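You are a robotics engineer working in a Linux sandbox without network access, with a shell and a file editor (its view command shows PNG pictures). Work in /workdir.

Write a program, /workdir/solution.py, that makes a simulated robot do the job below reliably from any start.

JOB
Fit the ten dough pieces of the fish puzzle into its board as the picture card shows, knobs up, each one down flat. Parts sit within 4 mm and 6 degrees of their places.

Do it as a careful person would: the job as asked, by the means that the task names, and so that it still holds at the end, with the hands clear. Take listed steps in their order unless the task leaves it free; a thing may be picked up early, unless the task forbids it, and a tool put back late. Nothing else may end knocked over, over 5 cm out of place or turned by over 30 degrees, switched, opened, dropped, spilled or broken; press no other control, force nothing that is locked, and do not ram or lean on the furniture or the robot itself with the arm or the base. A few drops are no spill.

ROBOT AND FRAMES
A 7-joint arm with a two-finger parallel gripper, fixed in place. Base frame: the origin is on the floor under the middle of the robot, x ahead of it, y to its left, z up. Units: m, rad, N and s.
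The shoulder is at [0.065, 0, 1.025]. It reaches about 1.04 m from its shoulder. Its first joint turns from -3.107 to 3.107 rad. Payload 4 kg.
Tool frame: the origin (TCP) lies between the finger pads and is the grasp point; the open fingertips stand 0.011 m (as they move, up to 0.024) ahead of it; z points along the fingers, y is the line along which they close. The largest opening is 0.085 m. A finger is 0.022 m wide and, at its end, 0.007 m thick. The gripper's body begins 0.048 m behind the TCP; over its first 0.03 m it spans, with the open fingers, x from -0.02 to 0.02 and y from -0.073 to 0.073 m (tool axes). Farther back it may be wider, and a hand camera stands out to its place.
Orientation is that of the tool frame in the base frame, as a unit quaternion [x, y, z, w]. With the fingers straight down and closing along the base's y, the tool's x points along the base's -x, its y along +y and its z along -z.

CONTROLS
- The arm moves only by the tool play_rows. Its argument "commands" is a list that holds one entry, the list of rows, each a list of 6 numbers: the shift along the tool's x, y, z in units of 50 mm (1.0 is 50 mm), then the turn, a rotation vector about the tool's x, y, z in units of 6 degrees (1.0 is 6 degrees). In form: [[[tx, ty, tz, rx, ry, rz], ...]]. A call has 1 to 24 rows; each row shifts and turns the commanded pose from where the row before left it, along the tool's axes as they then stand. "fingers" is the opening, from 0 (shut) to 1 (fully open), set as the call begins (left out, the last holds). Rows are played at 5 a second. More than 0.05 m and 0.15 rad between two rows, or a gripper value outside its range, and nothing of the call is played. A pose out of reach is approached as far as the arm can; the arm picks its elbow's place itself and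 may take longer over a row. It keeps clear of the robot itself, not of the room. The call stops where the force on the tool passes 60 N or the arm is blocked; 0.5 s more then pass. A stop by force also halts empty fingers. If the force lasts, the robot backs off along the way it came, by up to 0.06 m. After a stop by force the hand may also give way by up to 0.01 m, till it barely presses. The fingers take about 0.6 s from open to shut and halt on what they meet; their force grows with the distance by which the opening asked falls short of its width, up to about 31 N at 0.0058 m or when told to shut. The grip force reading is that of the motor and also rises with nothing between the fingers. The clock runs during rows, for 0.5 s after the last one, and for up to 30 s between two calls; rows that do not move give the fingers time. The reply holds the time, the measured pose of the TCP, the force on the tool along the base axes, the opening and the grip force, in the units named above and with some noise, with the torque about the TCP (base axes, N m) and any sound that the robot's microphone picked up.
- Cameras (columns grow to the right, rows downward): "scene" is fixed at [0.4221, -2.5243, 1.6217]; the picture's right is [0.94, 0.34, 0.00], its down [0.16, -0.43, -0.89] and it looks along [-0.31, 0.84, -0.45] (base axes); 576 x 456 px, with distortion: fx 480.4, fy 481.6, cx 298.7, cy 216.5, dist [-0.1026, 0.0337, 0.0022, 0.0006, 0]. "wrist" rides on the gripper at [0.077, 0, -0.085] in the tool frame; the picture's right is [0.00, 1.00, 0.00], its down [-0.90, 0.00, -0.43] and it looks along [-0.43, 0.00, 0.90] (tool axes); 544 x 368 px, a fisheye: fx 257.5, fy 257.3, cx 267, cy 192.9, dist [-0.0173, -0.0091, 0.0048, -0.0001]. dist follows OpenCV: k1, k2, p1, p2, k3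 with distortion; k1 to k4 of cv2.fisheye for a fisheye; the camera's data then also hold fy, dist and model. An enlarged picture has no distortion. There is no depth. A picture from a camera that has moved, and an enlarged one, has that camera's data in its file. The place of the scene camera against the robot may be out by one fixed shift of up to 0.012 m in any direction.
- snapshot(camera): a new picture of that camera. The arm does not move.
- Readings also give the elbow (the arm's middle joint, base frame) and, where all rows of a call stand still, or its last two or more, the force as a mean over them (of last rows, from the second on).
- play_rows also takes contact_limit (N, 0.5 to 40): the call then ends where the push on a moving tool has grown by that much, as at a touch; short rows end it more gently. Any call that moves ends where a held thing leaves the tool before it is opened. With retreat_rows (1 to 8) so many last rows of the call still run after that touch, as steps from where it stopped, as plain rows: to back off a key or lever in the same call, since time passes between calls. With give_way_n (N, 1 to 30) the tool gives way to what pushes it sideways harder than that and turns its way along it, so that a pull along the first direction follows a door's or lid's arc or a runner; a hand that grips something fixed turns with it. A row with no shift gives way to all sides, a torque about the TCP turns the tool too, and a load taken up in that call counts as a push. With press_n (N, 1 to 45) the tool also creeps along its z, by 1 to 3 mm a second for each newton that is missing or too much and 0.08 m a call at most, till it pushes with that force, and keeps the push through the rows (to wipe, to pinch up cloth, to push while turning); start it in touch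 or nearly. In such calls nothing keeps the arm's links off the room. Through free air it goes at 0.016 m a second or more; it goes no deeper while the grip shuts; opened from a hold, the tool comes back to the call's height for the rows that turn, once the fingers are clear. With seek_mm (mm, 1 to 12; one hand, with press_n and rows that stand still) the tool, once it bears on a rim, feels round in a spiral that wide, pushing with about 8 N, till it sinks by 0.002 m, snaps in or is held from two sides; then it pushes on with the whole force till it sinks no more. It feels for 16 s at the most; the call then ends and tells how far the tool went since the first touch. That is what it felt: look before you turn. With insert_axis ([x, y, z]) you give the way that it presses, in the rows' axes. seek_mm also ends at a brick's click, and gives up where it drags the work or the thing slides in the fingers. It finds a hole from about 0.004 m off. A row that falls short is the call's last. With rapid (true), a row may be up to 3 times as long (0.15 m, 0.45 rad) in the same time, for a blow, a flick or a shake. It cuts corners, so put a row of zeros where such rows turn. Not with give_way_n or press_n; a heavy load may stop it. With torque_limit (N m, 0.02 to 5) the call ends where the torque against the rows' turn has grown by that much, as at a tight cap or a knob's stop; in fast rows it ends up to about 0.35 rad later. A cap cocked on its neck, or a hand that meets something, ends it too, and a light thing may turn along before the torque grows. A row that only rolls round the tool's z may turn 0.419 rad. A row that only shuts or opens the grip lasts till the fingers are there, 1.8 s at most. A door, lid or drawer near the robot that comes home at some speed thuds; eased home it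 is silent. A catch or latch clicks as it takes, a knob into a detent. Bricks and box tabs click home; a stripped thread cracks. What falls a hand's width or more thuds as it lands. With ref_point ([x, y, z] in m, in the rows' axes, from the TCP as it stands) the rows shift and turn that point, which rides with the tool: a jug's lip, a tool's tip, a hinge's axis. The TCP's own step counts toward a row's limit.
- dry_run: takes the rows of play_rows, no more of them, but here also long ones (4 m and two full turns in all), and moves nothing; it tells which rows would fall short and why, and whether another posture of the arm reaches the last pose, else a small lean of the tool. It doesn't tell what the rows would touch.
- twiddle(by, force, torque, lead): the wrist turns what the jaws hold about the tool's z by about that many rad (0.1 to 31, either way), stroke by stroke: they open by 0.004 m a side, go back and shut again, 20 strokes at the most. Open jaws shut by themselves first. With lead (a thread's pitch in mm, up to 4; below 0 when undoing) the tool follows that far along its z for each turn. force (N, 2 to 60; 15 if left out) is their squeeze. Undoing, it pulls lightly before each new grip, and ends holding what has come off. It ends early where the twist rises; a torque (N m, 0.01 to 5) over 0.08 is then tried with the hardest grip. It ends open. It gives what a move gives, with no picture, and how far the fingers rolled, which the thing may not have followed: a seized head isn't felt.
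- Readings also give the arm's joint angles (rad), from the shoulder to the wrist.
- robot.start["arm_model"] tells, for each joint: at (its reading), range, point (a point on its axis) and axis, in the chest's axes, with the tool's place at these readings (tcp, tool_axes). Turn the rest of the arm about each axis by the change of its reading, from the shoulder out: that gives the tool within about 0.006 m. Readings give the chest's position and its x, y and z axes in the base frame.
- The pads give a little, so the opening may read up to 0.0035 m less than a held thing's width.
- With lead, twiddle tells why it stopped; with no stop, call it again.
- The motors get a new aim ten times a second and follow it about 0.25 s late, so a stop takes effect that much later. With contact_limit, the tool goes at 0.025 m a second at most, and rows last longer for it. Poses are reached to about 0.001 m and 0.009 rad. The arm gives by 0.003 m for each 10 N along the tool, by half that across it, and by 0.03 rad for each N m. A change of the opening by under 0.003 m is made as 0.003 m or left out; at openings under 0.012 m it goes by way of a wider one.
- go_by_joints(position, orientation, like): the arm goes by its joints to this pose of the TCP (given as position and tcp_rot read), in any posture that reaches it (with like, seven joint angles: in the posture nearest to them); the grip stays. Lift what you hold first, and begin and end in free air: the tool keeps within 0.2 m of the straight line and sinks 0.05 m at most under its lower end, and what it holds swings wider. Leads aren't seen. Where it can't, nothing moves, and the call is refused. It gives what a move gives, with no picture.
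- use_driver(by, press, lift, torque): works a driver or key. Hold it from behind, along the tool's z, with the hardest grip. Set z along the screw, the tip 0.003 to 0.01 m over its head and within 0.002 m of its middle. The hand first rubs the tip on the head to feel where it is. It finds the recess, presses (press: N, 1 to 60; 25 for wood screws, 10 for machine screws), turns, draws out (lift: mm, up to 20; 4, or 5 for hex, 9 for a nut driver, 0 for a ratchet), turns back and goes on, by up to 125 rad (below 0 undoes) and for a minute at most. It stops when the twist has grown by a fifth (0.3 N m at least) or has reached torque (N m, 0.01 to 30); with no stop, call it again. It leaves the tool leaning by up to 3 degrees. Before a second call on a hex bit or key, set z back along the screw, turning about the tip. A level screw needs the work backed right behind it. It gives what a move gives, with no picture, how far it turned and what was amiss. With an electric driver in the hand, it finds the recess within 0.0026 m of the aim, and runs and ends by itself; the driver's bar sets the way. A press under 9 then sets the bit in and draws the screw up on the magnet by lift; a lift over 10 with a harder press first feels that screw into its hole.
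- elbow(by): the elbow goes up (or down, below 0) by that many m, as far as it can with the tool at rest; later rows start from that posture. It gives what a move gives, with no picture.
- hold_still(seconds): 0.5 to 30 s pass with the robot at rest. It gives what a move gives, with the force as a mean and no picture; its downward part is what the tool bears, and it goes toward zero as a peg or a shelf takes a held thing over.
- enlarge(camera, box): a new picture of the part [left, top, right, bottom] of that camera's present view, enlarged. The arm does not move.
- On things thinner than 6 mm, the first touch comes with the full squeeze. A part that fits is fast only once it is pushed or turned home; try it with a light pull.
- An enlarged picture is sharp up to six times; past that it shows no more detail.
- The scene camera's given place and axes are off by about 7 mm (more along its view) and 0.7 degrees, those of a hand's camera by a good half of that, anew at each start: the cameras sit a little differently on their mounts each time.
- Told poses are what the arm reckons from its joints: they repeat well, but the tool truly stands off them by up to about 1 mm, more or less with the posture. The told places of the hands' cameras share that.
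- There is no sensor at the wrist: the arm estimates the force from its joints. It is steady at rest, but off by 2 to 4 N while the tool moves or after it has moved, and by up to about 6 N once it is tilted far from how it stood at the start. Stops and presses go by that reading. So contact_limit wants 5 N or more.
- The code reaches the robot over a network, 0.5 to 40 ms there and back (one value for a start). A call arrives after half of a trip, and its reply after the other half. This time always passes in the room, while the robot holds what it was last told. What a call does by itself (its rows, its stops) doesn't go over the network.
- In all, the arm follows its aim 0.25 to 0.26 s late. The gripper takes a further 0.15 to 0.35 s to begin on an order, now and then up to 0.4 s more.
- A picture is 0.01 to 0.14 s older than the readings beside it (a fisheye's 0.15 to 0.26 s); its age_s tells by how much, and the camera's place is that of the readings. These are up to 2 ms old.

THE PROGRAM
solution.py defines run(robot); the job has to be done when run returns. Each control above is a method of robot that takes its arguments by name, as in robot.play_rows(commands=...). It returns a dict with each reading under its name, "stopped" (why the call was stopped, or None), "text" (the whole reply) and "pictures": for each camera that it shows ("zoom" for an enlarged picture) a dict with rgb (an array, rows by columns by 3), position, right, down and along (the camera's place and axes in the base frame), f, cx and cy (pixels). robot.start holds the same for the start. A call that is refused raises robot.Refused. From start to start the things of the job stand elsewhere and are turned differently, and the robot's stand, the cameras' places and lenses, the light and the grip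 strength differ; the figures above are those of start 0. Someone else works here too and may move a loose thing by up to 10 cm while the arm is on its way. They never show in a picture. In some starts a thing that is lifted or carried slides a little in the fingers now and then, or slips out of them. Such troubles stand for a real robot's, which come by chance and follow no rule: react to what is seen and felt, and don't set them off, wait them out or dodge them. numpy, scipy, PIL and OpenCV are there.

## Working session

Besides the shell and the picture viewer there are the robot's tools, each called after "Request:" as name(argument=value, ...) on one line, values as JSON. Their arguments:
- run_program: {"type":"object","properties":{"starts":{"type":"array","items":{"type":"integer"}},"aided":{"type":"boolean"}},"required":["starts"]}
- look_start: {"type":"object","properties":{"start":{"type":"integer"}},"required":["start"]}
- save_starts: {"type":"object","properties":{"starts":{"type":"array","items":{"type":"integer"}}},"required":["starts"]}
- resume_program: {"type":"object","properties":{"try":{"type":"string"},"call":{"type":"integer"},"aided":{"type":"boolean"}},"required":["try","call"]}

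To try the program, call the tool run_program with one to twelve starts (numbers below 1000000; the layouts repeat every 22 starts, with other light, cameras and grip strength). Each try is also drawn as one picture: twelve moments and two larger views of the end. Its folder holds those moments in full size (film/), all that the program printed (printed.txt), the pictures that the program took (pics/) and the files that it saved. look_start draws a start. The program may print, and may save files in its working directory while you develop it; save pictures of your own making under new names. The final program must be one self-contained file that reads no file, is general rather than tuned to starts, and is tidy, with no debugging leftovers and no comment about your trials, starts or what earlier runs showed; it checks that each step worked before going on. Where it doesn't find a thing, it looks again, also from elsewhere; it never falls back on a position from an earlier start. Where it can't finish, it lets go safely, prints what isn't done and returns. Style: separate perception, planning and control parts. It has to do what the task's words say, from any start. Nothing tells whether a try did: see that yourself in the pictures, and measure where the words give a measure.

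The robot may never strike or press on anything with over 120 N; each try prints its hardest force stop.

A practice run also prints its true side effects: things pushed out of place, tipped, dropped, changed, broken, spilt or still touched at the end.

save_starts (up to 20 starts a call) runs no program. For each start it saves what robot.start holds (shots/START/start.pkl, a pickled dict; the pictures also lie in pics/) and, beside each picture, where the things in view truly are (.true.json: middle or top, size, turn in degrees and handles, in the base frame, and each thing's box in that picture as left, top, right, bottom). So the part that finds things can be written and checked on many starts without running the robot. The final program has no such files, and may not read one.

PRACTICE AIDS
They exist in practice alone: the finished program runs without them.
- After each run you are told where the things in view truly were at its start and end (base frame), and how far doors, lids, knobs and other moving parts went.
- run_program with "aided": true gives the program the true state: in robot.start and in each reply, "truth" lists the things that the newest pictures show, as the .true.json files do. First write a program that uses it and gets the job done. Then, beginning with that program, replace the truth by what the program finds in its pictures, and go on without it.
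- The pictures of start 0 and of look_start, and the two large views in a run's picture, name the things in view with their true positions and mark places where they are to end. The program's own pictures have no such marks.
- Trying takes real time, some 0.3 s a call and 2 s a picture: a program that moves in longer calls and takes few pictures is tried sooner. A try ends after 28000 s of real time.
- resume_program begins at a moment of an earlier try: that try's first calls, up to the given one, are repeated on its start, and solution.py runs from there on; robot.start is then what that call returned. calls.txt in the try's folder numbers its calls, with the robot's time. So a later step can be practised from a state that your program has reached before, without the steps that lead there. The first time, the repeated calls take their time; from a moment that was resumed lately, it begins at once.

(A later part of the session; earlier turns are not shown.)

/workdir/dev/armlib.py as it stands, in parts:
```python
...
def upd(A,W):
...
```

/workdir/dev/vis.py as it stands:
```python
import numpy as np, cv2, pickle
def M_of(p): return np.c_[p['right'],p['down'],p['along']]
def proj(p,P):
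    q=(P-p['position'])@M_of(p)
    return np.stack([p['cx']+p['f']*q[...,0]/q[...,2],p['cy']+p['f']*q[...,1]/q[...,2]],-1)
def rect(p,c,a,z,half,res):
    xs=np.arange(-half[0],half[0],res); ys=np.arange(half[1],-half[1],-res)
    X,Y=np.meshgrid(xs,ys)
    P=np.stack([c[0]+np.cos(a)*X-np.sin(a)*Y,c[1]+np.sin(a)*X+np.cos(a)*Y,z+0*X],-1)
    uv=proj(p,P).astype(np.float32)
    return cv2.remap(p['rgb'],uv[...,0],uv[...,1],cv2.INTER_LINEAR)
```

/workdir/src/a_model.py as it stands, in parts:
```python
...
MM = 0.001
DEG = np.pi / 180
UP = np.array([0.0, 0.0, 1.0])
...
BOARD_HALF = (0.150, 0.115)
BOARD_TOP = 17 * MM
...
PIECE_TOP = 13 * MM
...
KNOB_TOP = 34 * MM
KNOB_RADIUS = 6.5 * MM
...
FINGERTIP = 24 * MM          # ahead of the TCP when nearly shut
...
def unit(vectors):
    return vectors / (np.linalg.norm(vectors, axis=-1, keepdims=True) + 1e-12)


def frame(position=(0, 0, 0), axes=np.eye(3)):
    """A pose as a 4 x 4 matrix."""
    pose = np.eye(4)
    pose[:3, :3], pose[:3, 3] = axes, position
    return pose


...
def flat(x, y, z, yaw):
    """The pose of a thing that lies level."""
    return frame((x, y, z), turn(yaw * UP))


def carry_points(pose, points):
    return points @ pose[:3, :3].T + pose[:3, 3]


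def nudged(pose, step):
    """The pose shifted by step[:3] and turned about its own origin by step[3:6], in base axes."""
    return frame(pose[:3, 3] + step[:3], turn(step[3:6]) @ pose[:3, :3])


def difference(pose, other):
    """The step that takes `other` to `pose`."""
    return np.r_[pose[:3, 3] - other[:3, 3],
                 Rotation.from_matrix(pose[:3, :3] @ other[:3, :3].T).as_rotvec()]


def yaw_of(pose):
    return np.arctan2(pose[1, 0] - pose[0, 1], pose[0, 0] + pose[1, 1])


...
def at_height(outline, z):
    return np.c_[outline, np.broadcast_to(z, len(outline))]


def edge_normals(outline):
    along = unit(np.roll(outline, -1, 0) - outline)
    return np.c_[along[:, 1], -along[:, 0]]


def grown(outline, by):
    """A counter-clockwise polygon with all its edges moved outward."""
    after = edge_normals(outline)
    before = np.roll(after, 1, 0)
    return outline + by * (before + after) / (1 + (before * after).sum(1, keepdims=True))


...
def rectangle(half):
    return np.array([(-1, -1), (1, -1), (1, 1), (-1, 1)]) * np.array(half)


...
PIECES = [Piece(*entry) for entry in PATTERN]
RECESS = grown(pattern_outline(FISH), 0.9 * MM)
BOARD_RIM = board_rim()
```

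Request:
run_program(starts=[0], aided=true)

```text
start 0: the program ran to its end; ended at 433 s after 380 calls; force stops 0; side effects: none; picture: runs/012_start0/film.png
truly, at the start (base frame, m): puzzle board middle [0.47, 0.436, 0.738], turned -43.0 degrees; puzzle piece middle [0.701, 0.204, 0.747], turned -49.0 degrees; puzzle piece middle [0.408, 0.248, 0.747], turned -160.0 degrees; puzzle piece middle [0.459, 0.137, 0.747], turned 34.0 degrees; puzzle piece middle [0.308, 0.74, 0.747], turned 21.0 degrees; puzzle piece middle [0.532, 0.074, 0.747], turned -75.0 degrees; puzzle piece middle [0.222, 0.676, 0.747], turned 166.0 degrees; puzzle piece middle [0.56, 0.203, 0.747], turned 51.0 degrees; puzzle piece middle [0.212, 0.435, 0.747], turned 80.0 degrees; puzzle piece middle [0.629, 0.29, 0.747], turned -131.0 degrees; puzzle piece middle [0.089, 0.548, 0.747], turned 162.0 degrees
truly, at the end (base frame, m): puzzle board middle [0.47, 0.436, 0.738], turned -43.0 degrees; puzzle piece middle [0.701, 0.204, 0.747], turned -49.0 degrees; puzzle piece middle [0.412, 0.249, 0.747], turned -166.0 degrees; puzzle piece middle [0.464, 0.139, 0.747], turned 33.0 degrees; puzzle piece middle [0.308, 0.74, 0.747], turned 21.0 degrees; puzzle piece middle [0.534, 0.075, 0.747], turned -75.0 degrees; puzzle piece middle [0.222, 0.676, 0.747], turned 166.0 degrees; puzzle piece middle [0.561, 0.197, 0.747], turned 42.0 degrees; puzzle piece middle [0.212, 0.435, 0.747], turned 80.0 degrees; puzzle piece middle [0.629, 0.29, 0.747], turned -131.0 degrees; puzzle piece middle [0.089, 0.548, 0.747], turned 162.0 degrees
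.,  1.]), 0)
0.13 2 16 0 [(158.4, 12.3, 6.4), (159.5, 11.5, 4.5), (160.5, 11.5, 3.7), (165.6, 11.5, 4.1)] (array([-1.,  0.,  3.,  0.,  0.,  0.]), 0)
0.13 2 16 0.003 [(176.6, 12.3, 5.0), (177.7, 11.9, 3.2), (178.6, 11.9, 3.7), (183.7, 11.9, 3.5)] (array([1., 0., 4., 0., 0., 0.]), 1)
0.13 2 32 0 [(194.7, 12.9, 7.1), (195.8, 11.9, 4.8), (196.7, 11.5, 4.3), (201.8, 11.5, 4.2)] (array([ 1., -0.,  4.,  0.,  0., -1.]), 0)
0.13 2 32 0.003 [(212.9, 12.3, 5.7), (214.1, 11.9, 4.4), (215.0, 11.9, 3.2), (220.1, 11.9, 3.4)] (array([0., 0., 4., 0., 0., 0.]), 0)
0.118 4 0 0 [(232.2, 11.5, 5.4), (233.3, 11.5, 5.4), (234.2, 11.5, 5.7), (239.3, 11.5, 5.0)] (array([-1.,  1.,  3.,  0.,  0.,  0.]), 1)
0.118 4 0 0.003 [(249.9, 12.3, 8.5), (251.5, 11.5, 3.2), (252.4, 11.5, 3.1), (257.5, 11.9, 3.8)] (array([ 0., -1.,  4.,  0.,  0.,  0.]), 0)
   STOP stopped in row 3: the held thing left the tool; th
   STOP stopped in row 2: the held thing left the tool; th
0.118 4 16 0 [(268.5, 11.9, 8.3), (270.0, 12.3, 5.3), (271.6, 9.5, 0.1)] None
0.118 4 16 0.003 [(281.3, 11.9, 7.1), (283.1, 10.5, 1.5), (284.0, 10.9, 2.0), (289.1, 10.9, 1.8)] (array([ 1., -1.,  3.,  0.,  0.,  0.]), 0)
   STOP stopped in row 1: the held thing left the tool; th
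0.118 4 32 0 [(300.9, 11.9, 6.5), (302.0, 11.2, 3.7), (302.9, 10.9, 3.2), (308.0, 10.9, 3.4)] (array([0., 0., 5., 0., 0., 0.]), 0)
0.118 4 32 0.003 [(319.1, 10.9, 7.7), (320.1, 10.1, 5.7), (321.2, 10.1, 5.6), (326.3, 10.1, 5.9)] (array([0., 1., 3., 0., 0., 0.]), 0)
0.105 6 0 0 [(337.5, 10.9, 5.7), (338.6, 10.9, 6.1), (339.6, 10.9, 5.9), (344.7, 10.9, 6.0)] (array([ 1., -2.,  4.,  0.,  0., -1.]), 0)
   STOP stopped in row 3: the held thing left the tool; th
   STOP stopped in row 2: the held thing left the tool; th
0.105 6 0 0.003 [(355.3, 11.5, 10.5), (356.8, 11.2, 2.8), (358.6, 13.3, 1.0)] None
   STOP stopped in row 3: the held thing left the tool; th
0.105 6 16 0 [(368.1, 10.9, 11.5), (369.4, 9.1, 1.4), (370.3, 9.1, 1.1), (375.4, 9.1, 0.8)] (array([ -4.,  -1.,   3.,   0.,   0., -42.]), 2)
0.105 6 16 0.003 [(386.0, 9.5, 3.2), (387.1, 9.1, 2.1), (388.0, 9.1, 1.3), (393.1, 9.1, 1.3)] (array([ 1., -1.,  3.,  0.,  0., 22.]), 0)
   STOP stopped in row 1: the held thing left the tool; th
0.105 6 32 0 [(404.7, 8.4, 0.6), (405.8, 8.8, 1.0), (406.8, 8.4, 0.1), (411.9, 8.4, 0.7)] (array([ -1.,  -2.,   0.,   0.,   0., -37.]), 1)
0.105 6 32 0.003 [(423.4, 8.4, 5.0), (424.6, 7.7, 3.6), (425.5, 7.7, 2.9), (430.6, 7.7, 2.6)] (array([ 1., -2.,  4.,  0.,  0., 48.]), 1)
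```

```bash
cd /workdir; cat $(ls -d runs/* | tail -1)/printed.txt; ls runs | tail -2
```

```text
  travel1 err [-0.  -0.5  0.3] [-0.1 -0.1 -0.1] q [ 1.13  0.22  0.46  1.48 -0.14  1.07  0.13] elbow drop 0.002 g 0.0851 0.1 F [-1.9, -1.6, -0.1]
   STOP stopped in row 1: the held thing left the tool; th
0.143 1 0 0 [(14.1, 12.3, 0.1), (15.2, 12.3, 0.7), (16.1, 12.3, 0.5), (21.2, 12.3, 0.8)] (array([ 1., -1.,  2.,  0.,  0., -4.]), 0)
   STOP stopped in row 1: the held thing left the tool; th
0.143 1 0 0.003 [(32.7, 11.9, 0.6), (33.8, 12.3, 1.0), (34.7, 12.3, 0.2), (39.8, 12.3, 0.6)] (array([ 0.,  0.,  0.,  0.,  0., -1.]), 0)
0.143 1 16 0 [(50.7, 12.9, 0.4), (51.8, 12.9, 0.3), (52.7, 12.9, 0.4), (57.8, 12.9, 1.3)] (array([0., 0., 4., 0., 0., 0.]), 1)
0.143 1 16 0.003 [(68.3, 12.9, 0.2), (69.4, 12.9, 0.1), (70.3, 12.3, 0.1), (75.4, 12.9, 0.5)] (array([0., 0., 0., 0., 0., 0.]), 0)
0.143 1 32 0 [(86.4, 12.9, 0.3), (87.5, 12.9, 0.2), (88.4, 12.9, 0.2), (93.5, 12.9, 0.0)] (array([ 1., -0.,  0.,  0.,  0.,  1.]), 0)
0.143 1 32 0.003 [(104.3, 12.3, 1.7), (105.4, 11.9, 1.4), (106.4, 11.9, 1.1), (111.5, 11.9, 1.2)] (array([0., 0., 3., 0., 0., 0.]), 0)
0.13 2 0 0 [(122.7, 12.3, 6.4), (123.8, 11.9, 4.1), (124.7, 11.9, 4.0), (129.8, 11.5, 3.4)] (array([0., 0., 3., 0., 0., 0.]), 1)
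0.13 2 0 0.003 [(140.5, 12.9, 4.7), (141.6, 11.9, 3.4), (142.6, 11.9, 3.4), (147.7, 11.9, 3.3)] (array([ 1., -1.,  3.,  0.,  0.,  1.]), 0)
0.13 2 16 0 [(158.4, 12.3, 6.4), (159.5, 11.5, 4.5), (160.5, 11.5, 3.7), (165.6, 11.5, 4.1)] (array([-1.,  0.,  3.,  0.,  0.,  0.]), 0)
0.13 2 16 0.003 [(176.6, 12.3, 5.0), (177.7, 11.9, 3.2), (178.6, 11.9, 3.7), (183.7, 11.9, 3.5)] (array([1., 0., 4., 0., 0., 0.]), 1)
0.13 2 32 0 [(194.7, 12.9, 7.1), (195.8, 11.9, 4.8), (196.7, 11.5, 4.3), (201.8, 11.5, 4.2)] (array([ 1., -0.,  4.,  0.,  0., -1.]), 0)
0.13 2 32 0.003 [(212.9, 12.3, 5.7), (214.1, 11.9, 4.4), (215.0, 11.9, 3.2), (220.1, 11.9, 3.4)] (array([0., 0., 4., 0., 0., 0.]), 0)
0.118 4 0 0 [(232.2, 11.5, 5.4), (233.3, 11.5, 5.4), (234.2, 11.5, 5.7), (239.3, 11.5, 5.0)] (array([-1.,  1.,  3.,  0.,  0.,  0.]), 1)
0.118 4 0 0.003 [(249.9, 12.3, 8.5), (251.5, 11.5, 3.2), (252.4, 11.5, 3.1), (257.5, 11.9, 3.8)] (array([ 0., -1.,  4.,  0.,  0.,  0.]), 0)
   STOP stopped in row 3: the held thing left the tool; th
   STOP stopped in row 2: the held thing left the tool; th
0.118 4 16 0 [(268.5, 11.9, 8.3), (270.0, 12.3, 5.3), (271.6, 9.5, 0.1)] None
0.118 4 16 0.003 [(281.3, 11.9, 7.1), (283.1, 10.5, 1.5), (284.0, 10.9, 2.0), (289.1, 10.9, 1.8)] (array([ 1., -1.,  3.,  0.,  0.,  0.]), 0)
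   STOP stopped in row 1: the held thing left the tool; th
0.118 4 32 0 [(300.9, 11.9, 6.5), (302.0, 11.2, 3.7), (302.9, 10.9, 3.2), (308.0, 10.9, 3.4)] (array([0., 0., 5., 0., 0., 0.]), 0)
0.118 4 32 0.003 [(319.1, 10.9, 7.7), (320.1, 10.1, 5.7), (321.2, 10.1, 5.6), (326.3, 10.1, 5.9)] (array([0., 1., 3., 0., 0., 0.]), 0)
0.105 6 0 0 [(337.5, 10.9, 5.7), (338.6, 10.9, 6.1), (339.6, 10.9, 5.9), (344.7, 10.9, 6.0)] (array([ 1., -2.,  4.,  0.,  0., -1.]), 0)
   STOP stopped in row 3: the held thing left the tool; th
   STOP stopped in row 2: the held thing left the tool; th
0.105 6 0 0.003 [(355.3, 11.5, 10.5), (356.8, 11.2, 2.8), (358.6, 13.3, 1.0)] None
   STOP stopped in row 3: the held thing left the tool; th
0.105 6 16 0 [(368.1, 10.9, 11.5), (369.4, 9.1, 1.4), (370.3, 9.1, 1.1), (375.4, 9.1, 0.8)] (array([ -4.,  -1.,   3.,   0.,   0., -42.]), 2)
0.105 6 16 0.003 [(386.0, 9.5, 3.2), (387.1, 9.1, 2.1), (388.0, 9.1, 1.3), (393.1, 9.1, 1.3)] (array([ 1., -1.,  3.,  0.,  0., 22.]), 0)
   STOP stopped in row 1: the held thing left the tool; th
0.105 6 32 0 [(404.7, 8.4, 0.6), (405.8, 8.8, 1.0), (406.8, 8.4, 0.1), (411.9, 8.4, 0.7)] (array([ -1.,  -2.,   0.,   0.,   0., -37.]), 1)
0.105 6 32 0.003 [(423.4, 8.4, 5.0), (424.6, 7.7, 3.6), (425.5, 7.7, 2.9), (430.6, 7.7, 2.6)] (array([ 1., -2.,  4.,  0.,  0., 48.]), 1)
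011_start0
012_start0
```

```bash
cd /workdir; cat dev/col.py; cat > dev/col2.py <<'E'
import sys; sys.path.insert(0,'/workdir')
exec(open('src/a_model.py').read()); exec(open('src/c_planning.py').read()); exec(open('dev/armlib.py').read())
import json,glob
def pix(w,P):
    q=(P-w['position'])@np.c_[w['right'],w['down'],w['along']]
    r=np.hypot(q[:,0],q[:,1]); th=np.arctan2(r,q[:,2]); k=w['dist']; td=th*(1+k[0]*th**2+k[1]*th**4+k[2]*th**6+k[3]*th**8)
    return np.c_[w['cx']+w['f']*td*q[:,0]/r,w['cy']+w['fy']*td*q[:,1]/r]
def table_colour(rgb):
    p=cv2.blur(rgb,(5,5)).reshape(-1,3)[::3].astype(float); p=p[p.sum(1)>200]; c=p/p.sum(1,keepdims=True)
    g=c[:,1]-(c[:,0]+c[:,2])/2; ok=(abs(c[:,0]-c[:,2])<0.16)&(g<0.12); p,g=p[ok],g[ok]
    lo,hi=np.percentile(g,[90,98]); top=np.median(g[(g>lo)&(g<hi)])
    return np.median(p[abs(g-top)<0.012],0)
out={}
for d in sorted(glob.glob('shots/*')):
    st=pickle.load(open(d+'/start.pkl','rb')); w=st['pictures']['wrist']; tc=table_colour(w['rgb']); im=w['rgb']*(np.array([160,180,140])/tc)
    class A: truth=json.load(open(d+'/pics/000_scene.true.json'))['things']
    W={}; upd(A,W)
    def add(name,mask):
        p=im[mask>0]; p=p[p.sum(1)>110]
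        if len(p)>40 and len(p)>0.9*(mask>0).sum(): out.setdefault(name,[]).append((d,p))
    def poly(T,o,z):
        m=np.zeros((368,544),np.uint8); o=np.concatenate([np.linspace(a,b,8) for a,b in zip(o,np.roll(o,-1,0))]); cv2.fillPoly(m,[np.int32(pix(w,carry_points(T,at_height(o,z))))],1); m[225:]=0; return m
    for i,P in enumerate(PIECES):
        if i in W: add(P.colour,poly(W[i],grown(P.outline,-0.006),0.013))
    B=W['board']; add('wood',poly(B,rectangle((.14,.105)),.017)*(1-poly(B,grown(RECESS,.008),.017))); add('white',poly(B,grown(RECESS,-.012),.007))
    add('table',poly(B,rectangle((.2,.16))-[0,.04],0)*(1-poly(B,rectangle((.165,.13)),.01)))
    print(d,tc)
im=np.full((900,1000,3),255,np.uint8); cols=dict(yellow=(0,200,220),red=(0,0,200),blue=(200,80,0),orange=(0,120,255),pink=(190,130,255),green=(0,150,0),purple=(150,0,120),wood=(60,110,150),white=(120,120,120),table=(150,200,150))
def xy(p): c=p/p.sum(-1,keepdims=True); return np.stack([(c[...,0]-(c[...,1]+c[...,2])/2)*0.8165,(c[...,1]-c[...,2])*0.7071],-1)
for n,l in out.items():
    for d,p in l:
        for q in xy(p[np.random.choice(len(p),60)]): cv2.circle(im,(int(400+q[0]*1000),int(500-q[1]*1000)),1,cols[n],-1)
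for n,l in out.items():
    m=np.array([xy(np.median(p,0)) for d,p in l]); print(n,len(l),np.median(m,0).round(3),m.std(0).round(3),np.median([np.median(p,0) for d,p in l],0).round())
    for q in m: cv2.circle(im,(int(400+q[0]*1000),int(500-q[1]*1000)),4,(0,0,0),1)
cv2.imwrite('pics/m.png',im)
E
python dev/col2.py
```

```text
import sys; sys.path.insert(0,'dev')
from vis import *
import json
np.set_printoptions(precision=2,suppress=True,linewidth=190)
def fp(p,P):
    q=(P-p['position'])@M_of(p); r=np.hypot(q[:,0],q[:,1]); th=np.arctan2(r,q[:,2]); k=p['dist']
    td=th*(1+k[0]*th**2+k[1]*th**4+k[2]*th**6+k[3]*th**8)
    return np.c_[p['cx']+p['f']*td*q[:,0]/r,p['cy']+p['fy']*td*q[:,1]/r]
rows={}
for s in range(20):
    p=pickle.load(open(f'shots/{s}/start.pkl','rb'))['pictures']['wrist']; im=p['rgb'].astype(float)
    T=json.load(open(f'shots/{s}/pics/000_scene.true.json'))['things']
    b=T[0]; a=np.radians(b['yaw']); R=np.array([[np.cos(a),-np.sin(a)],[np.sin(a),np.cos(a)]])
    def samp(xy,z):
        uv=np.round(fp(p,np.c_[xy,np.full(len(xy),z)])).astype(int); ok=(uv>0).all(1)&(uv[:,0]<544)&(uv[:,1]<300)
        c=im[uv[ok,1],uv[ok,0]]; c=c[c.max(1)>60]
        return np.median(c,0) if len(c)>0.6*len(xy) else None
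    g=np.random.default_rng(0)
    tab=samp(np.c_[g.uniform(-.3,.2,400),g.uniform(-.2,-.13,400)]@R.T+b['centre'][:2],.73)
    wood=samp(np.c_[g.uniform(-.14,.14,400),g.uniform(-.11,-.095,400)]@R.T+b['centre'][:2],.747)
    fl=samp(np.c_[g.uniform(-.08,.04,400),g.uniform(-.03,.03,400)]@R.T+b['centre'][:2],.737)
    print(s,'table',tab,'wood',wood,'floor',fl)
    if tab is None: continue
    def add(n,c):
        if c is not None: w=c/tab*np.array([160,180,140.]); rows.setdefault(n,[]).append(np.r_[cv2.cvtColor(np.float32(w[None,None]),cv2.COLOR_RGB2HSV)[0,0],w/w.sum()])
    add('wood',wood);add('floor',fl)
    if len(T)>=11:
        for i,t in enumerate(T[1:11]):
            an=g.uniform(0,7,100); add(i,samp(np.array(t['centre'][:2])+0.013*np.c_[np.cos(an),np.sin(an)],.743))
for n,v in rows.items():
    v=np.array(v); v[:,0]=(v[:,0]+40)%360-40; print(n,len(v),'p10',np.percentile(v,10,0),'med',np.median(v,0),'p90',np.percentile(v,90,0))
shots/0 [170. 179. 142.]
shots/1 [138. 151. 123.]
shots/10 [148. 164. 134.]
shots/11 [162. 168. 127.]
shots/12 [165. 180. 144.]
shots/13 [151. 160. 126.]
shots/14 [178. 183. 138.]
shots/15 [144. 162. 141.]
shots/16 [179. 201. 162.]
shots/17 [165. 171. 138.]
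shots/18 [149. 171. 144.]
shots/19 [147. 165. 135.]
shots/2 [138. 151. 122.]
shots/20 [169. 179. 151.]
shots/21 [173. 189. 152.]
shots/3 [156. 172. 141.]
shots/4 [128. 144. 116.]
shots/5 [142. 156. 119.]
shots/6 [164. 178. 141.]
shots/7 [155. 160. 121.]
shots/8 [167. 184. 160.]
shots/9 [171. 182. 139.]
red 36 [0.329 0.008] [0.044 0.017] [165.  55.  54.]
orange 37 [0.291 0.16 ] [0.032 0.015] [200. 116.  36.]
pink 11 [ 0.194 -0.015] [0.009 0.006] [215. 107. 116.]
green 17 [-0.098  0.209] [0.013 0.011] [ 64. 130.  56.]
wood 16 [0.119 0.091] [0.004 0.002] [203. 165. 105.]
white 12 [0.025 0.033] [0.003 0.002] [225. 222. 192.]
table 20 [0.004 0.056] [0.009 0.003] [165. 183. 143.]
blue 8 [-0.229 -0.091] [0.031 0.016] [ 39. 107. 154.]
purple 2 [ 0.042 -0.097] [0.006 0.026] [110.  75. 115.]
```

View /workdir/pics/m.png

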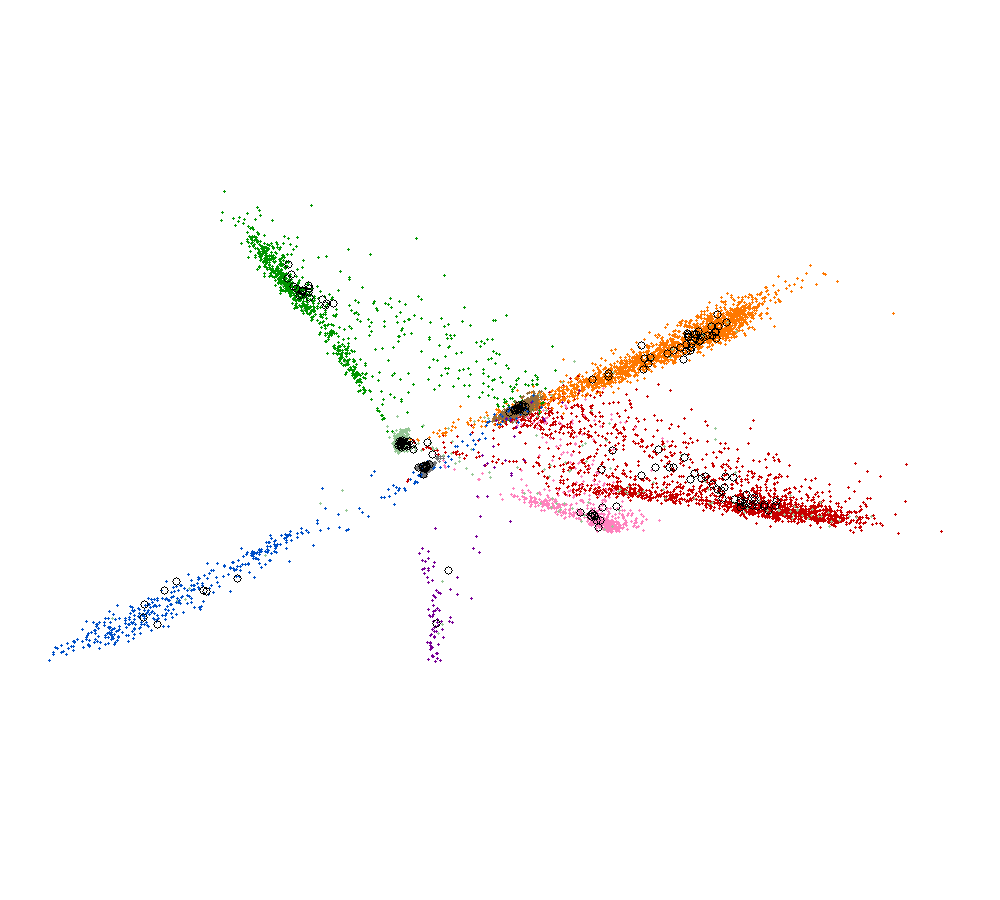

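```bash
cd /workdir; cat > src/b1_view.py <<'E'

# ======================================================================
# Perception
# ======================================================================

# Each surface's place in the chroma plane, once the table is balanced to TABLE_RGB.
TABLE_RGB = np.array([160.0, 180.0, 140.0])
CHROMA = dict(
    table=(0.003, 0.056), white=(0.025, 0.033), wood=(0.12, 0.091), yellow=(0.21, 0.24),
    orange=(0.32, 0.175), red=(0.40, -0.012), pink=(0.21, -0.022), green=(-0.13, 0.24),
    blue=(-0.27, -0.11), purple=(0.035, -0.13))
LABEL = {name: number for number, name in enumerate(CHROMA)}


def classify(rgb):
    """The label of the surface whose colour is nearest, whatever the brightness."""
    rgb = rgb + np.float32(3)
    red, green, blue = np.moveaxis(rgb / rgb.sum(-1, keepdims=True), -1, 0)
    x, y = (red - (green + blue) / 2) * 0.8165, (green - blue) * 0.7071
    return np.argmin([(x - cx) ** 2 + (y - cy) ** 2 for cx, cy in CHROMA.values()], 0)


def table_balance(rgb):
    """Channel gains that give the pale green table top its reference colour."""
    pixels = cv2.blur(rgb, (5, 5)).reshape(-1, 3)[::3].astype(float)
    pixels = pixels[pixels.sum(1) > 200]
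    red, green, blue = (pixels / pixels.sum(1, keepdims=True)).T
    greenness = green - (red + blue) / 2
    pale = (abs(red - blue) < 0.16) & (greenness < 0.12)
    typical = np.percentile(greenness[pale], 94)
    return TABLE_RGB / np.median(pixels[pale & (abs(greenness - typical) < 0.012)], 0)


def camera_pose(picture):
    """Where the robot reckons its camera to be."""
    left, _, right = np.linalg.svd(np.c_[picture["right"], picture["down"], picture["along"]])
    return frame(picture["position"], left @ right)


def project(lens, pose, points):
    """Pixels of base-frame points, for a fisheye or an enlarged picture."""
    x, y, z = np.moveaxis((points - pose[:3, 3]) @ pose[:3, :3], -1, 0)
    if lens.get("model") == "fisheye":
        radius = np.hypot(x, y) + 1e-12
        angle = np.minimum(np.arctan2(radius, z), 1.5)
        scale = angle * np.polyval([*lens["dist"][::-1], 1], angle ** 2) / radius
    else:
        scale = 1 / np.maximum(z, 1e-6)
    return np.stack([lens["cx"] + lens["f"] * scale * x,
                     lens["cy"] + lens.get("fy", lens["f"]) * scale * y], -1)


def prism(pose, outline, bottom, top):
    """The bounding planes, in the base frame, of a convex outline drawn up between two heights."""
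    normals = edge_normals(outline)
    planes = np.r_[np.c_[normals, np.zeros(len(normals)), -(normals * outline).sum(1)],
                   [(0, 0, 1, -top), (0, 0, -1, bottom)]]
    return planes @ np.linalg.inv(pose)


def piece_solids(piece, pose):
    """What a piece hides, a little generously."""
    return [prism(pose, grown(piece.outline, 0.5 * MM), 0, PIECE_TOP + 0.5 * MM), knob_solid(pose)]


def knob_solid(pose):
    return prism(pose, rectangle((KNOB_RADIUS, KNOB_RADIUS)), PIECE_TOP, KNOB_TOP)


def finger_solids(tool, opening):
    """What the fingers hide: each one's tip, its backing and its links, as outlines in (y, z)."""
    y = opening / 2 - MM
    tip = FINGERTIP + MM - 2 * opening ** 2
    parts = (
        (12 * MM, [(y, tip - 0.045), (y + 0.0095, tip - 0.045), (y + 0.0095, tip), (y, tip)]),
        (12 * MM, [(y + 0.003, tip - 0.07), (y + 0.024, tip - 0.07), (y + 0.0125, tip - 0.010),
                   (y + 0.003, tip - 0.010)]),
        (20 * MM, [(y + 0.003, -0.08), (0.085, -0.08), (0.075, -0.05), (y + 0.020, tip - 0.034),
                   (y + 0.003, tip - 0.034)]))
    solids = [prism(tool, rectangle((0.03, 0.06)), -0.1, -0.046)]
    for side in (1, -1):
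        axes = frame(axes=np.array([(0, 0, side), (side, 0, 0), (0, 1, 0)]))
        solids += [prism(tool @ axes, np.array(outline), -half, half) for half, outline in parts]
    return solids


class View:
    """A colour-balanced picture with the corrected pose of its camera."""

    def __init__(self, picture, gains, mount, tool, opening):
        self.lens = picture
        self.rgb = picture["rgb"] * gains.astype(np.float32)
        self.told = camera_pose(picture)
        self.pose = self.told @ mount
        self.eye = self.pose[:3, 3]
        self.tool = tool
        self.fingers = finger_solids(tool, opening)

    def pixels(self, points):
        return project(self.lens, self.pose, points)

    def inside(self, pixels):
        height, width = self.rgb.shape[:2]
        u, v = np.moveaxis(pixels, -1, 0)
        within = (u > 1) & (v > 1) & (u < width - 2) & (v < height - 2)
        if self.lens.get("model") == "fisheye":
            within &= np.hypot(u - self.lens["cx"], v - self.lens["cy"]) < 0.98 * self.lens["f"]
        return within

    def sample(self, pixels):
        return cv2.remap(self.rgb, pixels.astype(np.float32), None, cv2.INTER_LINEAR,
                         borderMode=cv2.BORDER_REPLICATE)

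    def hidden(self, points, solids=()):
        """Which points lie behind the fingers or one of the convex solids."""
        behind = np.zeros(len(points), bool)
        for planes in [*self.fingers, *solids]:
            depth = points @ planes[:, :3].T + planes[:, 3]
            rate = (self.eye - points) @ planes[:, :3].T
            crossing = -depth / np.where(abs(rate) < 1e-12, 1e-12, rate)
            enter = np.where(rate < 0, crossing, 0).max(1)
            leave = np.where(rate >= 0, crossing, 1).min(1)
            behind |= np.maximum(enter, 0) < np.minimum(leave, 1)
        return behind

    def sunken(self, points, board):
        """Which points lie behind the board."""
        inverse = np.linalg.inv(board)
        local, eye = carry_points(inverse, points), carry_points(inverse, self.eye)
        share = (BOARD_TOP + 0.5 * MM - local[:, 2]) / (eye[2] - local[:, 2])
        exits = (local + share[:, None] * (eye - local))[:, :2]
        hole = np.float32(RECESS / MM)
        on_wood = [cv2.pointPolygonTest(hole, (x / MM, y / MM), True) < 0.3 for x, y in exits]
        return (share > 0.01) & (abs(exits) < BOARD_HALF).all(1) & np.array(on_wood, bool)


def find_edges(view, centres, outward, colour, reach, grain):
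    """Where a colour ends along lines in a picture.

    The lines run through `centres` along `outward`, `reach` pixels either way; `grain` is
    the pixels to a millimetre.  Returns the offsets along the lines and which of them are good.
    """
    step = max(0.5, 0.12 * grain)
    side = int(max(2.5, 0.9 * grain) / step)
    half = int(reach / step) + 2 * side
    offsets = np.arange(-half, half + 1) * step
    lines = centres[:, None] + offsets[:, None] * outward[:, None]
    along = 0.5 * grain * outward[:, None, ::-1] * (1, -1)
    rgb = sum(view.sample(lines + shift * along) for shift in (-1, 0, 1)) / 3
    own = classify(rgb) == LABEL[colour]

    # The rough place is where most of the colour lies inside and least outside.
    score = np.cumsum(np.where(own, 1.0, -1.0), 1) - 0.2 * abs(offsets) / step
    rough = score[:, 2 * side:-2 * side].argmax(1) + 2 * side
    rows = np.arange(len(rough))[:, None]
    strip = rough[:, None] + np.arange(-2 * side, 2 * side + 1)
    rgb, own = rgb[rows, strip], own[rows, strip]
    good = (own[:, :2 * side].mean(1) > 0.6) & (own[:, 2 * side + 1:].mean(1) < 0.4)
    good &= view.inside(lines[rows, strip]).all(1)

    # The exact place is the steepest fall of a signal that ignores shade on the outer surface.
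    inner, outer = rgb[:, :side].mean(1), rgb[:, -side:].mean(1)
    backdrop = unit(outer) * np.clip(np.linalg.norm(outer, axis=1, keepdims=True) / 60, 0, 1)
    signal = (rgb * unit(inner - (inner * backdrop).sum(1, keepdims=True) * backdrop)[:, None]).sum(2)
    fall = -gaussian_filter1d(signal, max(0.8 / step, side / 4), axis=1, order=1, mode="nearest")
    peak = fall[:, side:-side].argmax(1) + side
    before, top, after = fall[rows, peak[:, None] + (-1, 0, 1)].T
    good &= (top >= before) & (top >= after) & (top * side > 2)
    between = np.clip(0.5 * (before - after) / np.minimum(before - 2 * top + after, -1e-9), -1, 1)
    return offsets[rough] + (peak - 2 * side + between) * step, good


# support: the share of the outline in view that lies on an edge; length: how many samples do.
Fit = namedtuple("Fit", "pose params covariance support length")


def fit_outline(view, rim, colour, build, spread, obscured, reaches):
    """Fits a solid's silhouette to the edges of its colour.

    `build` turns parameters into the solid's pose, `spread` is how far each parameter may be
    from zero, `obscured` tells which points can't be seen, and `reaches` are the shrinking
    distances within which edges are sought.
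    """
    spread = np.array(spread, float)
    params = np.zeros(len(spread))
    failed = Fit(build(params), params, np.diag(spread ** 2), 0.0, 0)
    for reach in reaches:
        pose = build(params)
        eye = carry_points(np.linalg.inv(pose), view.eye)
        side_seen = ((eye[:2] - rim.points) * rim.normals).sum(1) > 0
        local = at_height(rim.points, np.where(side_seen, rim.lower, rim.upper))
        points = carry_points(pose, local)
        pixels = view.pixels(points)
        out = at_height(rim.normals, 0) @ pose[:3, :3].T
        along = unit(view.pixels(points + MM * np.cross(UP, out)) - pixels)
        outward = along[:, ::-1] * (1, -1)
        grain = ((view.pixels(points + MM * out) - pixels) * outward).sum(1)
        outward, grain = outward * np.sign(grain)[:, None], abs(grain)
        seen = view.inside(pixels) & (grain > 0.05)
        seen &= ~obscured(points + 0.8 * MM * out)
        if seen.sum() < 8:
            return failed
        typical = np.median(grain[seen])
        offsets, good = find_edges(view, pixels[seen], outward[seen], colour, reach / MM * typical, typical)
        if good.sum() < 8:
            return failed
        used = np.flatnonzero(seen)[good]
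        local, outward, grain = local[used], outward[used], grain[used]
        edges = pixels[used] + offsets[good, None] * outward

        def misses(trial):
            moved = view.pixels(carry_points(build(trial), local))
            return ((moved - edges) * outward).sum(1) / grain * MM

        # Errors along one edge go together, so a single sample counts for little.
        noise = max(0.5, 0.8 / typical) * MM
        tolerance = max(0.25 * MM, 0.35 / typical * MM, 0.12 * reach)
        miss = misses(params)
        slopes = np.array([misses(params + 1e-5 * axis) - miss for axis in np.eye(len(params))]).T / 1e-5
        for width in tolerance * np.array([4, 2, 1.4, 1, 1]):
            weights = 1 / (1 + (miss / width) ** 2) ** 2 / noise ** 2
            information = (slopes.T * weights) @ slopes + np.diag(spread ** -2)
            params = params - np.linalg.solve(information, slopes.T @ (weights * miss) + params / spread ** 2)
            miss = misses(params)
    agreeing = int((abs(miss) < 1.8 * tolerance).sum())
    return Fit(build(params), params, np.linalg.inv(information), agreeing / seen.sum(), agreeing)

E
cat > dev/t1.py <<'E'
import sys,time; sys.path.insert(0,'/workdir')
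for f in ('src/a_model.py','src/b1_view.py','src/c_planning.py','dev/armlib.py'): exec(open(f).read())
np.set_printoptions(precision=2,suppress=True,linewidth=190)
K=np.array([1e3,1e3,1e3,57.3,57.3,57.3])
def load(run):
    L=pickle.load(open(run+'/log.pkl','rb')); W={}
    for l in L:
        class A: truth=l['truth']
        upd(A,W); l['W']=dict(W)
    return L
def view(l,mount=np.eye(4)): return View(l['pic'],G,mount,l['tool'],l['grip'])
def board_fit(v,B,spread,reaches=(0.012,0.005,0.002,0.001),solids=()):
    return fit_outline(v,BOARD_RIM,'wood',lambda p:nudged(B,p),spread,lambda P:v.hidden(P,solids),reaches)
def solve_mount(views,fits):
    B0=fits[0].pose
    Ws=[np.linalg.cholesky(np.linalg.inv(f.covariance+np.diag([.0003]*3+[.001]*3)**2)).T for f in fits]
    def res(x):
        M=nudged(np.eye(4),x[:6]); B=flat(*x[6:])
        r=[w@difference(v.told@M@np.linalg.inv(v.pose)@f.pose,B) for v,f,w in zip(views,fits,Ws)]
        return np.r_[np.concatenate(r),x[:3]/0.004,x[3:6]/0.007,(x[8]-0.73)/0.002]
    s=least_squares(res,np.r_[np.zeros(6),B0[:3,3],yaw_of(B0)],x_scale=1e-3)
    print('mount',s.x[:6]*K,'board',s.x[6:9]*1e3,s.x[9]/DEG,'rms',np.sqrt(np.mean(s.fun**2)),'sd',np.sqrt(np.diag(np.linalg.inv(s.jac.T@s.jac)))[:9]*1e3)
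    return nudged(np.eye(4),s.x[:6]),flat(*s.x[6:])
def draw(v,rim,pose,solids=(),board=None,im=None,k=2):
    if im is None: im=cv2.resize(np.uint8(np.clip(v.rgb*1.2,0,255)),None,fx=k,fy=k)
    eye=carry_points(np.linalg.inv(pose),v.eye); ss=((eye[:2]-rim.points)*rim.normals).sum(1)>0
    P=carry_points(pose,at_height(rim.points,np.where(ss,rim.lower,rim.upper))); h=v.hidden(P,solids)
    if board is not None: h|=v.sunken(P,board)
    for q,hh in zip(v.pixels(P),h):
        if abs(q).max()<5000: cv2.circle(im,tuple(np.int32((q*k+(k-1)/2)*16)),16,(255,0,255) if hh else (0,255,255),-1,cv2.LINE_AA,4)
    return im
if __name__=='__main__':
  L=load('runs/011_start0'); G=table_balance(L[0]['pic']['rgb']); print(G)
  for kind in ('fish','zoom'):
    M=np.eye(4); C=[l for l in L if l['tag']=='cal' and ('dist' in l['pic'])==(kind=='fish')]; B=C[0]['W']['board']
    for it in range(2):
        vs=[view(l,M) for l in C]; t=time.time(); fs=[board_fit(v,B,[.01]*3+[.02]*3) for v in vs]; print(time.time()-t)
        for f in fs: print(difference(f.pose,B)*K,np.sqrt(np.diag(f.covariance))*K,round(f.support,2),f.length)
        M,B=solve_mount(vs,fs)
  pickle.dump((G,M,B),open('dev/cal0.pkl','wb'))
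  ims=[]
  for l in [l for l in L if l['tag'] in('open','hover') and 'dist' not in l['pic']][3:7]:
    v=view(l,M); U,V=np.meshgrid(np.arange(0,v.rgb.shape[1]),np.arange(0,v.rgb.shape[0])); d=np.c_[(U.ravel()-v.lens['cx'])/v.lens['f'],(V.ravel()-v.lens['cy'])/v.lens['f'],np.ones(U.size)]*0.3
    h=v.hidden(carry_points(v.pose,d)).reshape(U.shape); im=np.uint8(np.clip(v.rgb*1.6,0,255)); im[cv2.morphologyEx(np.uint8(h),cv2.MORPH_GRADIENT,np.ones((2,2)))>0]=(0,255,255); ims.append(cv2.resize(im,(700,700)))
  cv2.imwrite('pics/m.png',np.vstack([np.hstack(ims[:2]),np.hstack(ims[2:])])[...,::-1])
E
python dev/t1.py
```

```text
[0.97 1.03 1.02]
0.12485885620117188
[1.76 5.15 1.52 0.2  0.21 0.4 ] [0.14 0.12 0.22 0.22 0.22 0.06] 0.94 340
[ 4.23 -2.89 -1.25 -0.07 -0.51  0.26] [0.11 0.1  0.14 0.12 0.13 0.06] 0.83 347
[ 4.97 -2.6   1.18 -0.35 -0.15  0.42] [0.12 0.13 0.23 0.26 0.25 0.07] 0.92 364
[-6.66  2.28 -1.27  0.1   0.58  0.22] [0.12 0.11 0.19 0.16 0.17 0.06] 0.9 421
[-6.6   2.38  1.06 -0.06  0.25  0.37] [0.13 0.11 0.28 0.22 0.21 0.06] 0.97 307
[ 1.96  4.34 -1.46  0.49 -0.04  0.39] [0.12 0.1  0.12 0.1  0.11 0.05] 0.92 413
mount [ 0.38  4.11  1.04 -0.35  0.29 -0.01] board [469.04 435.66 730.13] -42.56508718804687 rms 0.6737389071640796 sd [0.39 0.37 0.57 1.02 1.3  2.51 0.14 0.14 0.58]
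0.1143186092376709
[ 0.04 -0.05  0.56 -0.19  0.19 -0.01] [0.14 0.12 0.23 0.24 0.23 0.07] 0.96 328
[-0.05  0.08 -0.11  0.   -0.09 -0.04] [0.11 0.1  0.14 0.12 0.13 0.06] 0.83 344
[ 0.01  0.44  0.17 -0.42  0.2   0.04] [0.12 0.14 0.29 0.28 0.28 0.08] 0.9 333
[-0.03 -0.09 -0.09  0.04  0.16 -0.07] [0.12 0.11 0.19 0.16 0.16 0.06] 0.9 421
[-0.19  0.08  0.14 -0.08 -0.14 -0.03] [0.14 0.12 0.29 0.22 0.23 0.07] 0.98 287
[ 0.26 -0.38 -0.32  0.08  0.01  0.1 ] [0.12 0.1  0.12 0.1  0.11 0.05] 0.92 414
mount [ 0.27  3.95  1.04 -0.38  0.31 -0.01] board [469.05 435.66 730.09] -42.55518816876766 rms 0.6439007011901452 sd [0.4  0.37 0.57 1.04 1.33 2.51 0.14 0.14 0.58]
0.12657880783081055
[ 1.18  4.44 -0.28  0.92 -1.16  0.5 ] [0.09 0.07 0.14 0.22 0.18 0.04] 0.8 242
[ 3.35 -2.86 -1.44  0.04 -0.55  0.35] [0.08 0.08 0.1  0.13 0.13 0.04] 0.81 297
[ 3.55 -2.79 -0.56 -0.42 -0.87  0.37] [0.08 0.07 0.16 0.18 0.2  0.04] 0.77 274
[-5.83  2.39 -1.68 -0.06  0.55  0.14] [0.08 0.09 0.14 0.11 0.13 0.04] 0.76 297
[-5.56  2.21 -0.5   0.47  0.72  0.39] [0.08 0.08 0.2  0.21 0.18 0.06] 0.87 238
[ 1.78  3.97 -1.34  0.45 -0.2   0.44] [0.11 0.08 0.1  0.07 0.09 0.04] 0.77 312
mount [ 0.54  2.3   1.27 -0.54  0.13  0.17] board [468.98 435.78 728.94] -42.765890712921845 rms 1.2120606440062285 sd [0.36 0.31 0.56 0.84 1.21 2.44 0.13 0.13 0.57]
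0.12237858772277832
[-0.4   0.23 -0.18  0.49 -0.93  0.1 ] [0.09 0.07 0.14 0.22 0.18 0.04] 0.8 239
[-0.05 -0.22  0.13  0.26 -0.05  0.02] [0.08 0.08 0.1  0.13 0.13 0.04] 0.81 294
[-0.21  0.19 -0.69 -0.22 -0.52 -0.04] [0.07 0.06 0.17 0.19 0.2  0.04] 0.75 255
[ 0.14 -0.06 -0.07 -0.28  0.05 -0.18] [0.08 0.09 0.14 0.11 0.12 0.04] 0.76 296
[-0.3  -0.03 -0.58  0.36  0.17  0.01] [0.08 0.09 0.2  0.22 0.19 0.06] 0.86 225
[ 0.36 -0.02  0.22 -0.08 -0.02  0.14] [0.11 0.08 0.1  0.07 0.09 0.04] 0.77 311
mount [ 0.64  2.16  1.17 -0.57  0.11  0.17] board [468.98 435.78 728.97] -42.76968546937391 rms 1.3084251954840196 sd [0.37 0.31 0.56 0.85 1.23 2.45 0.13 0.13 0.57]
```

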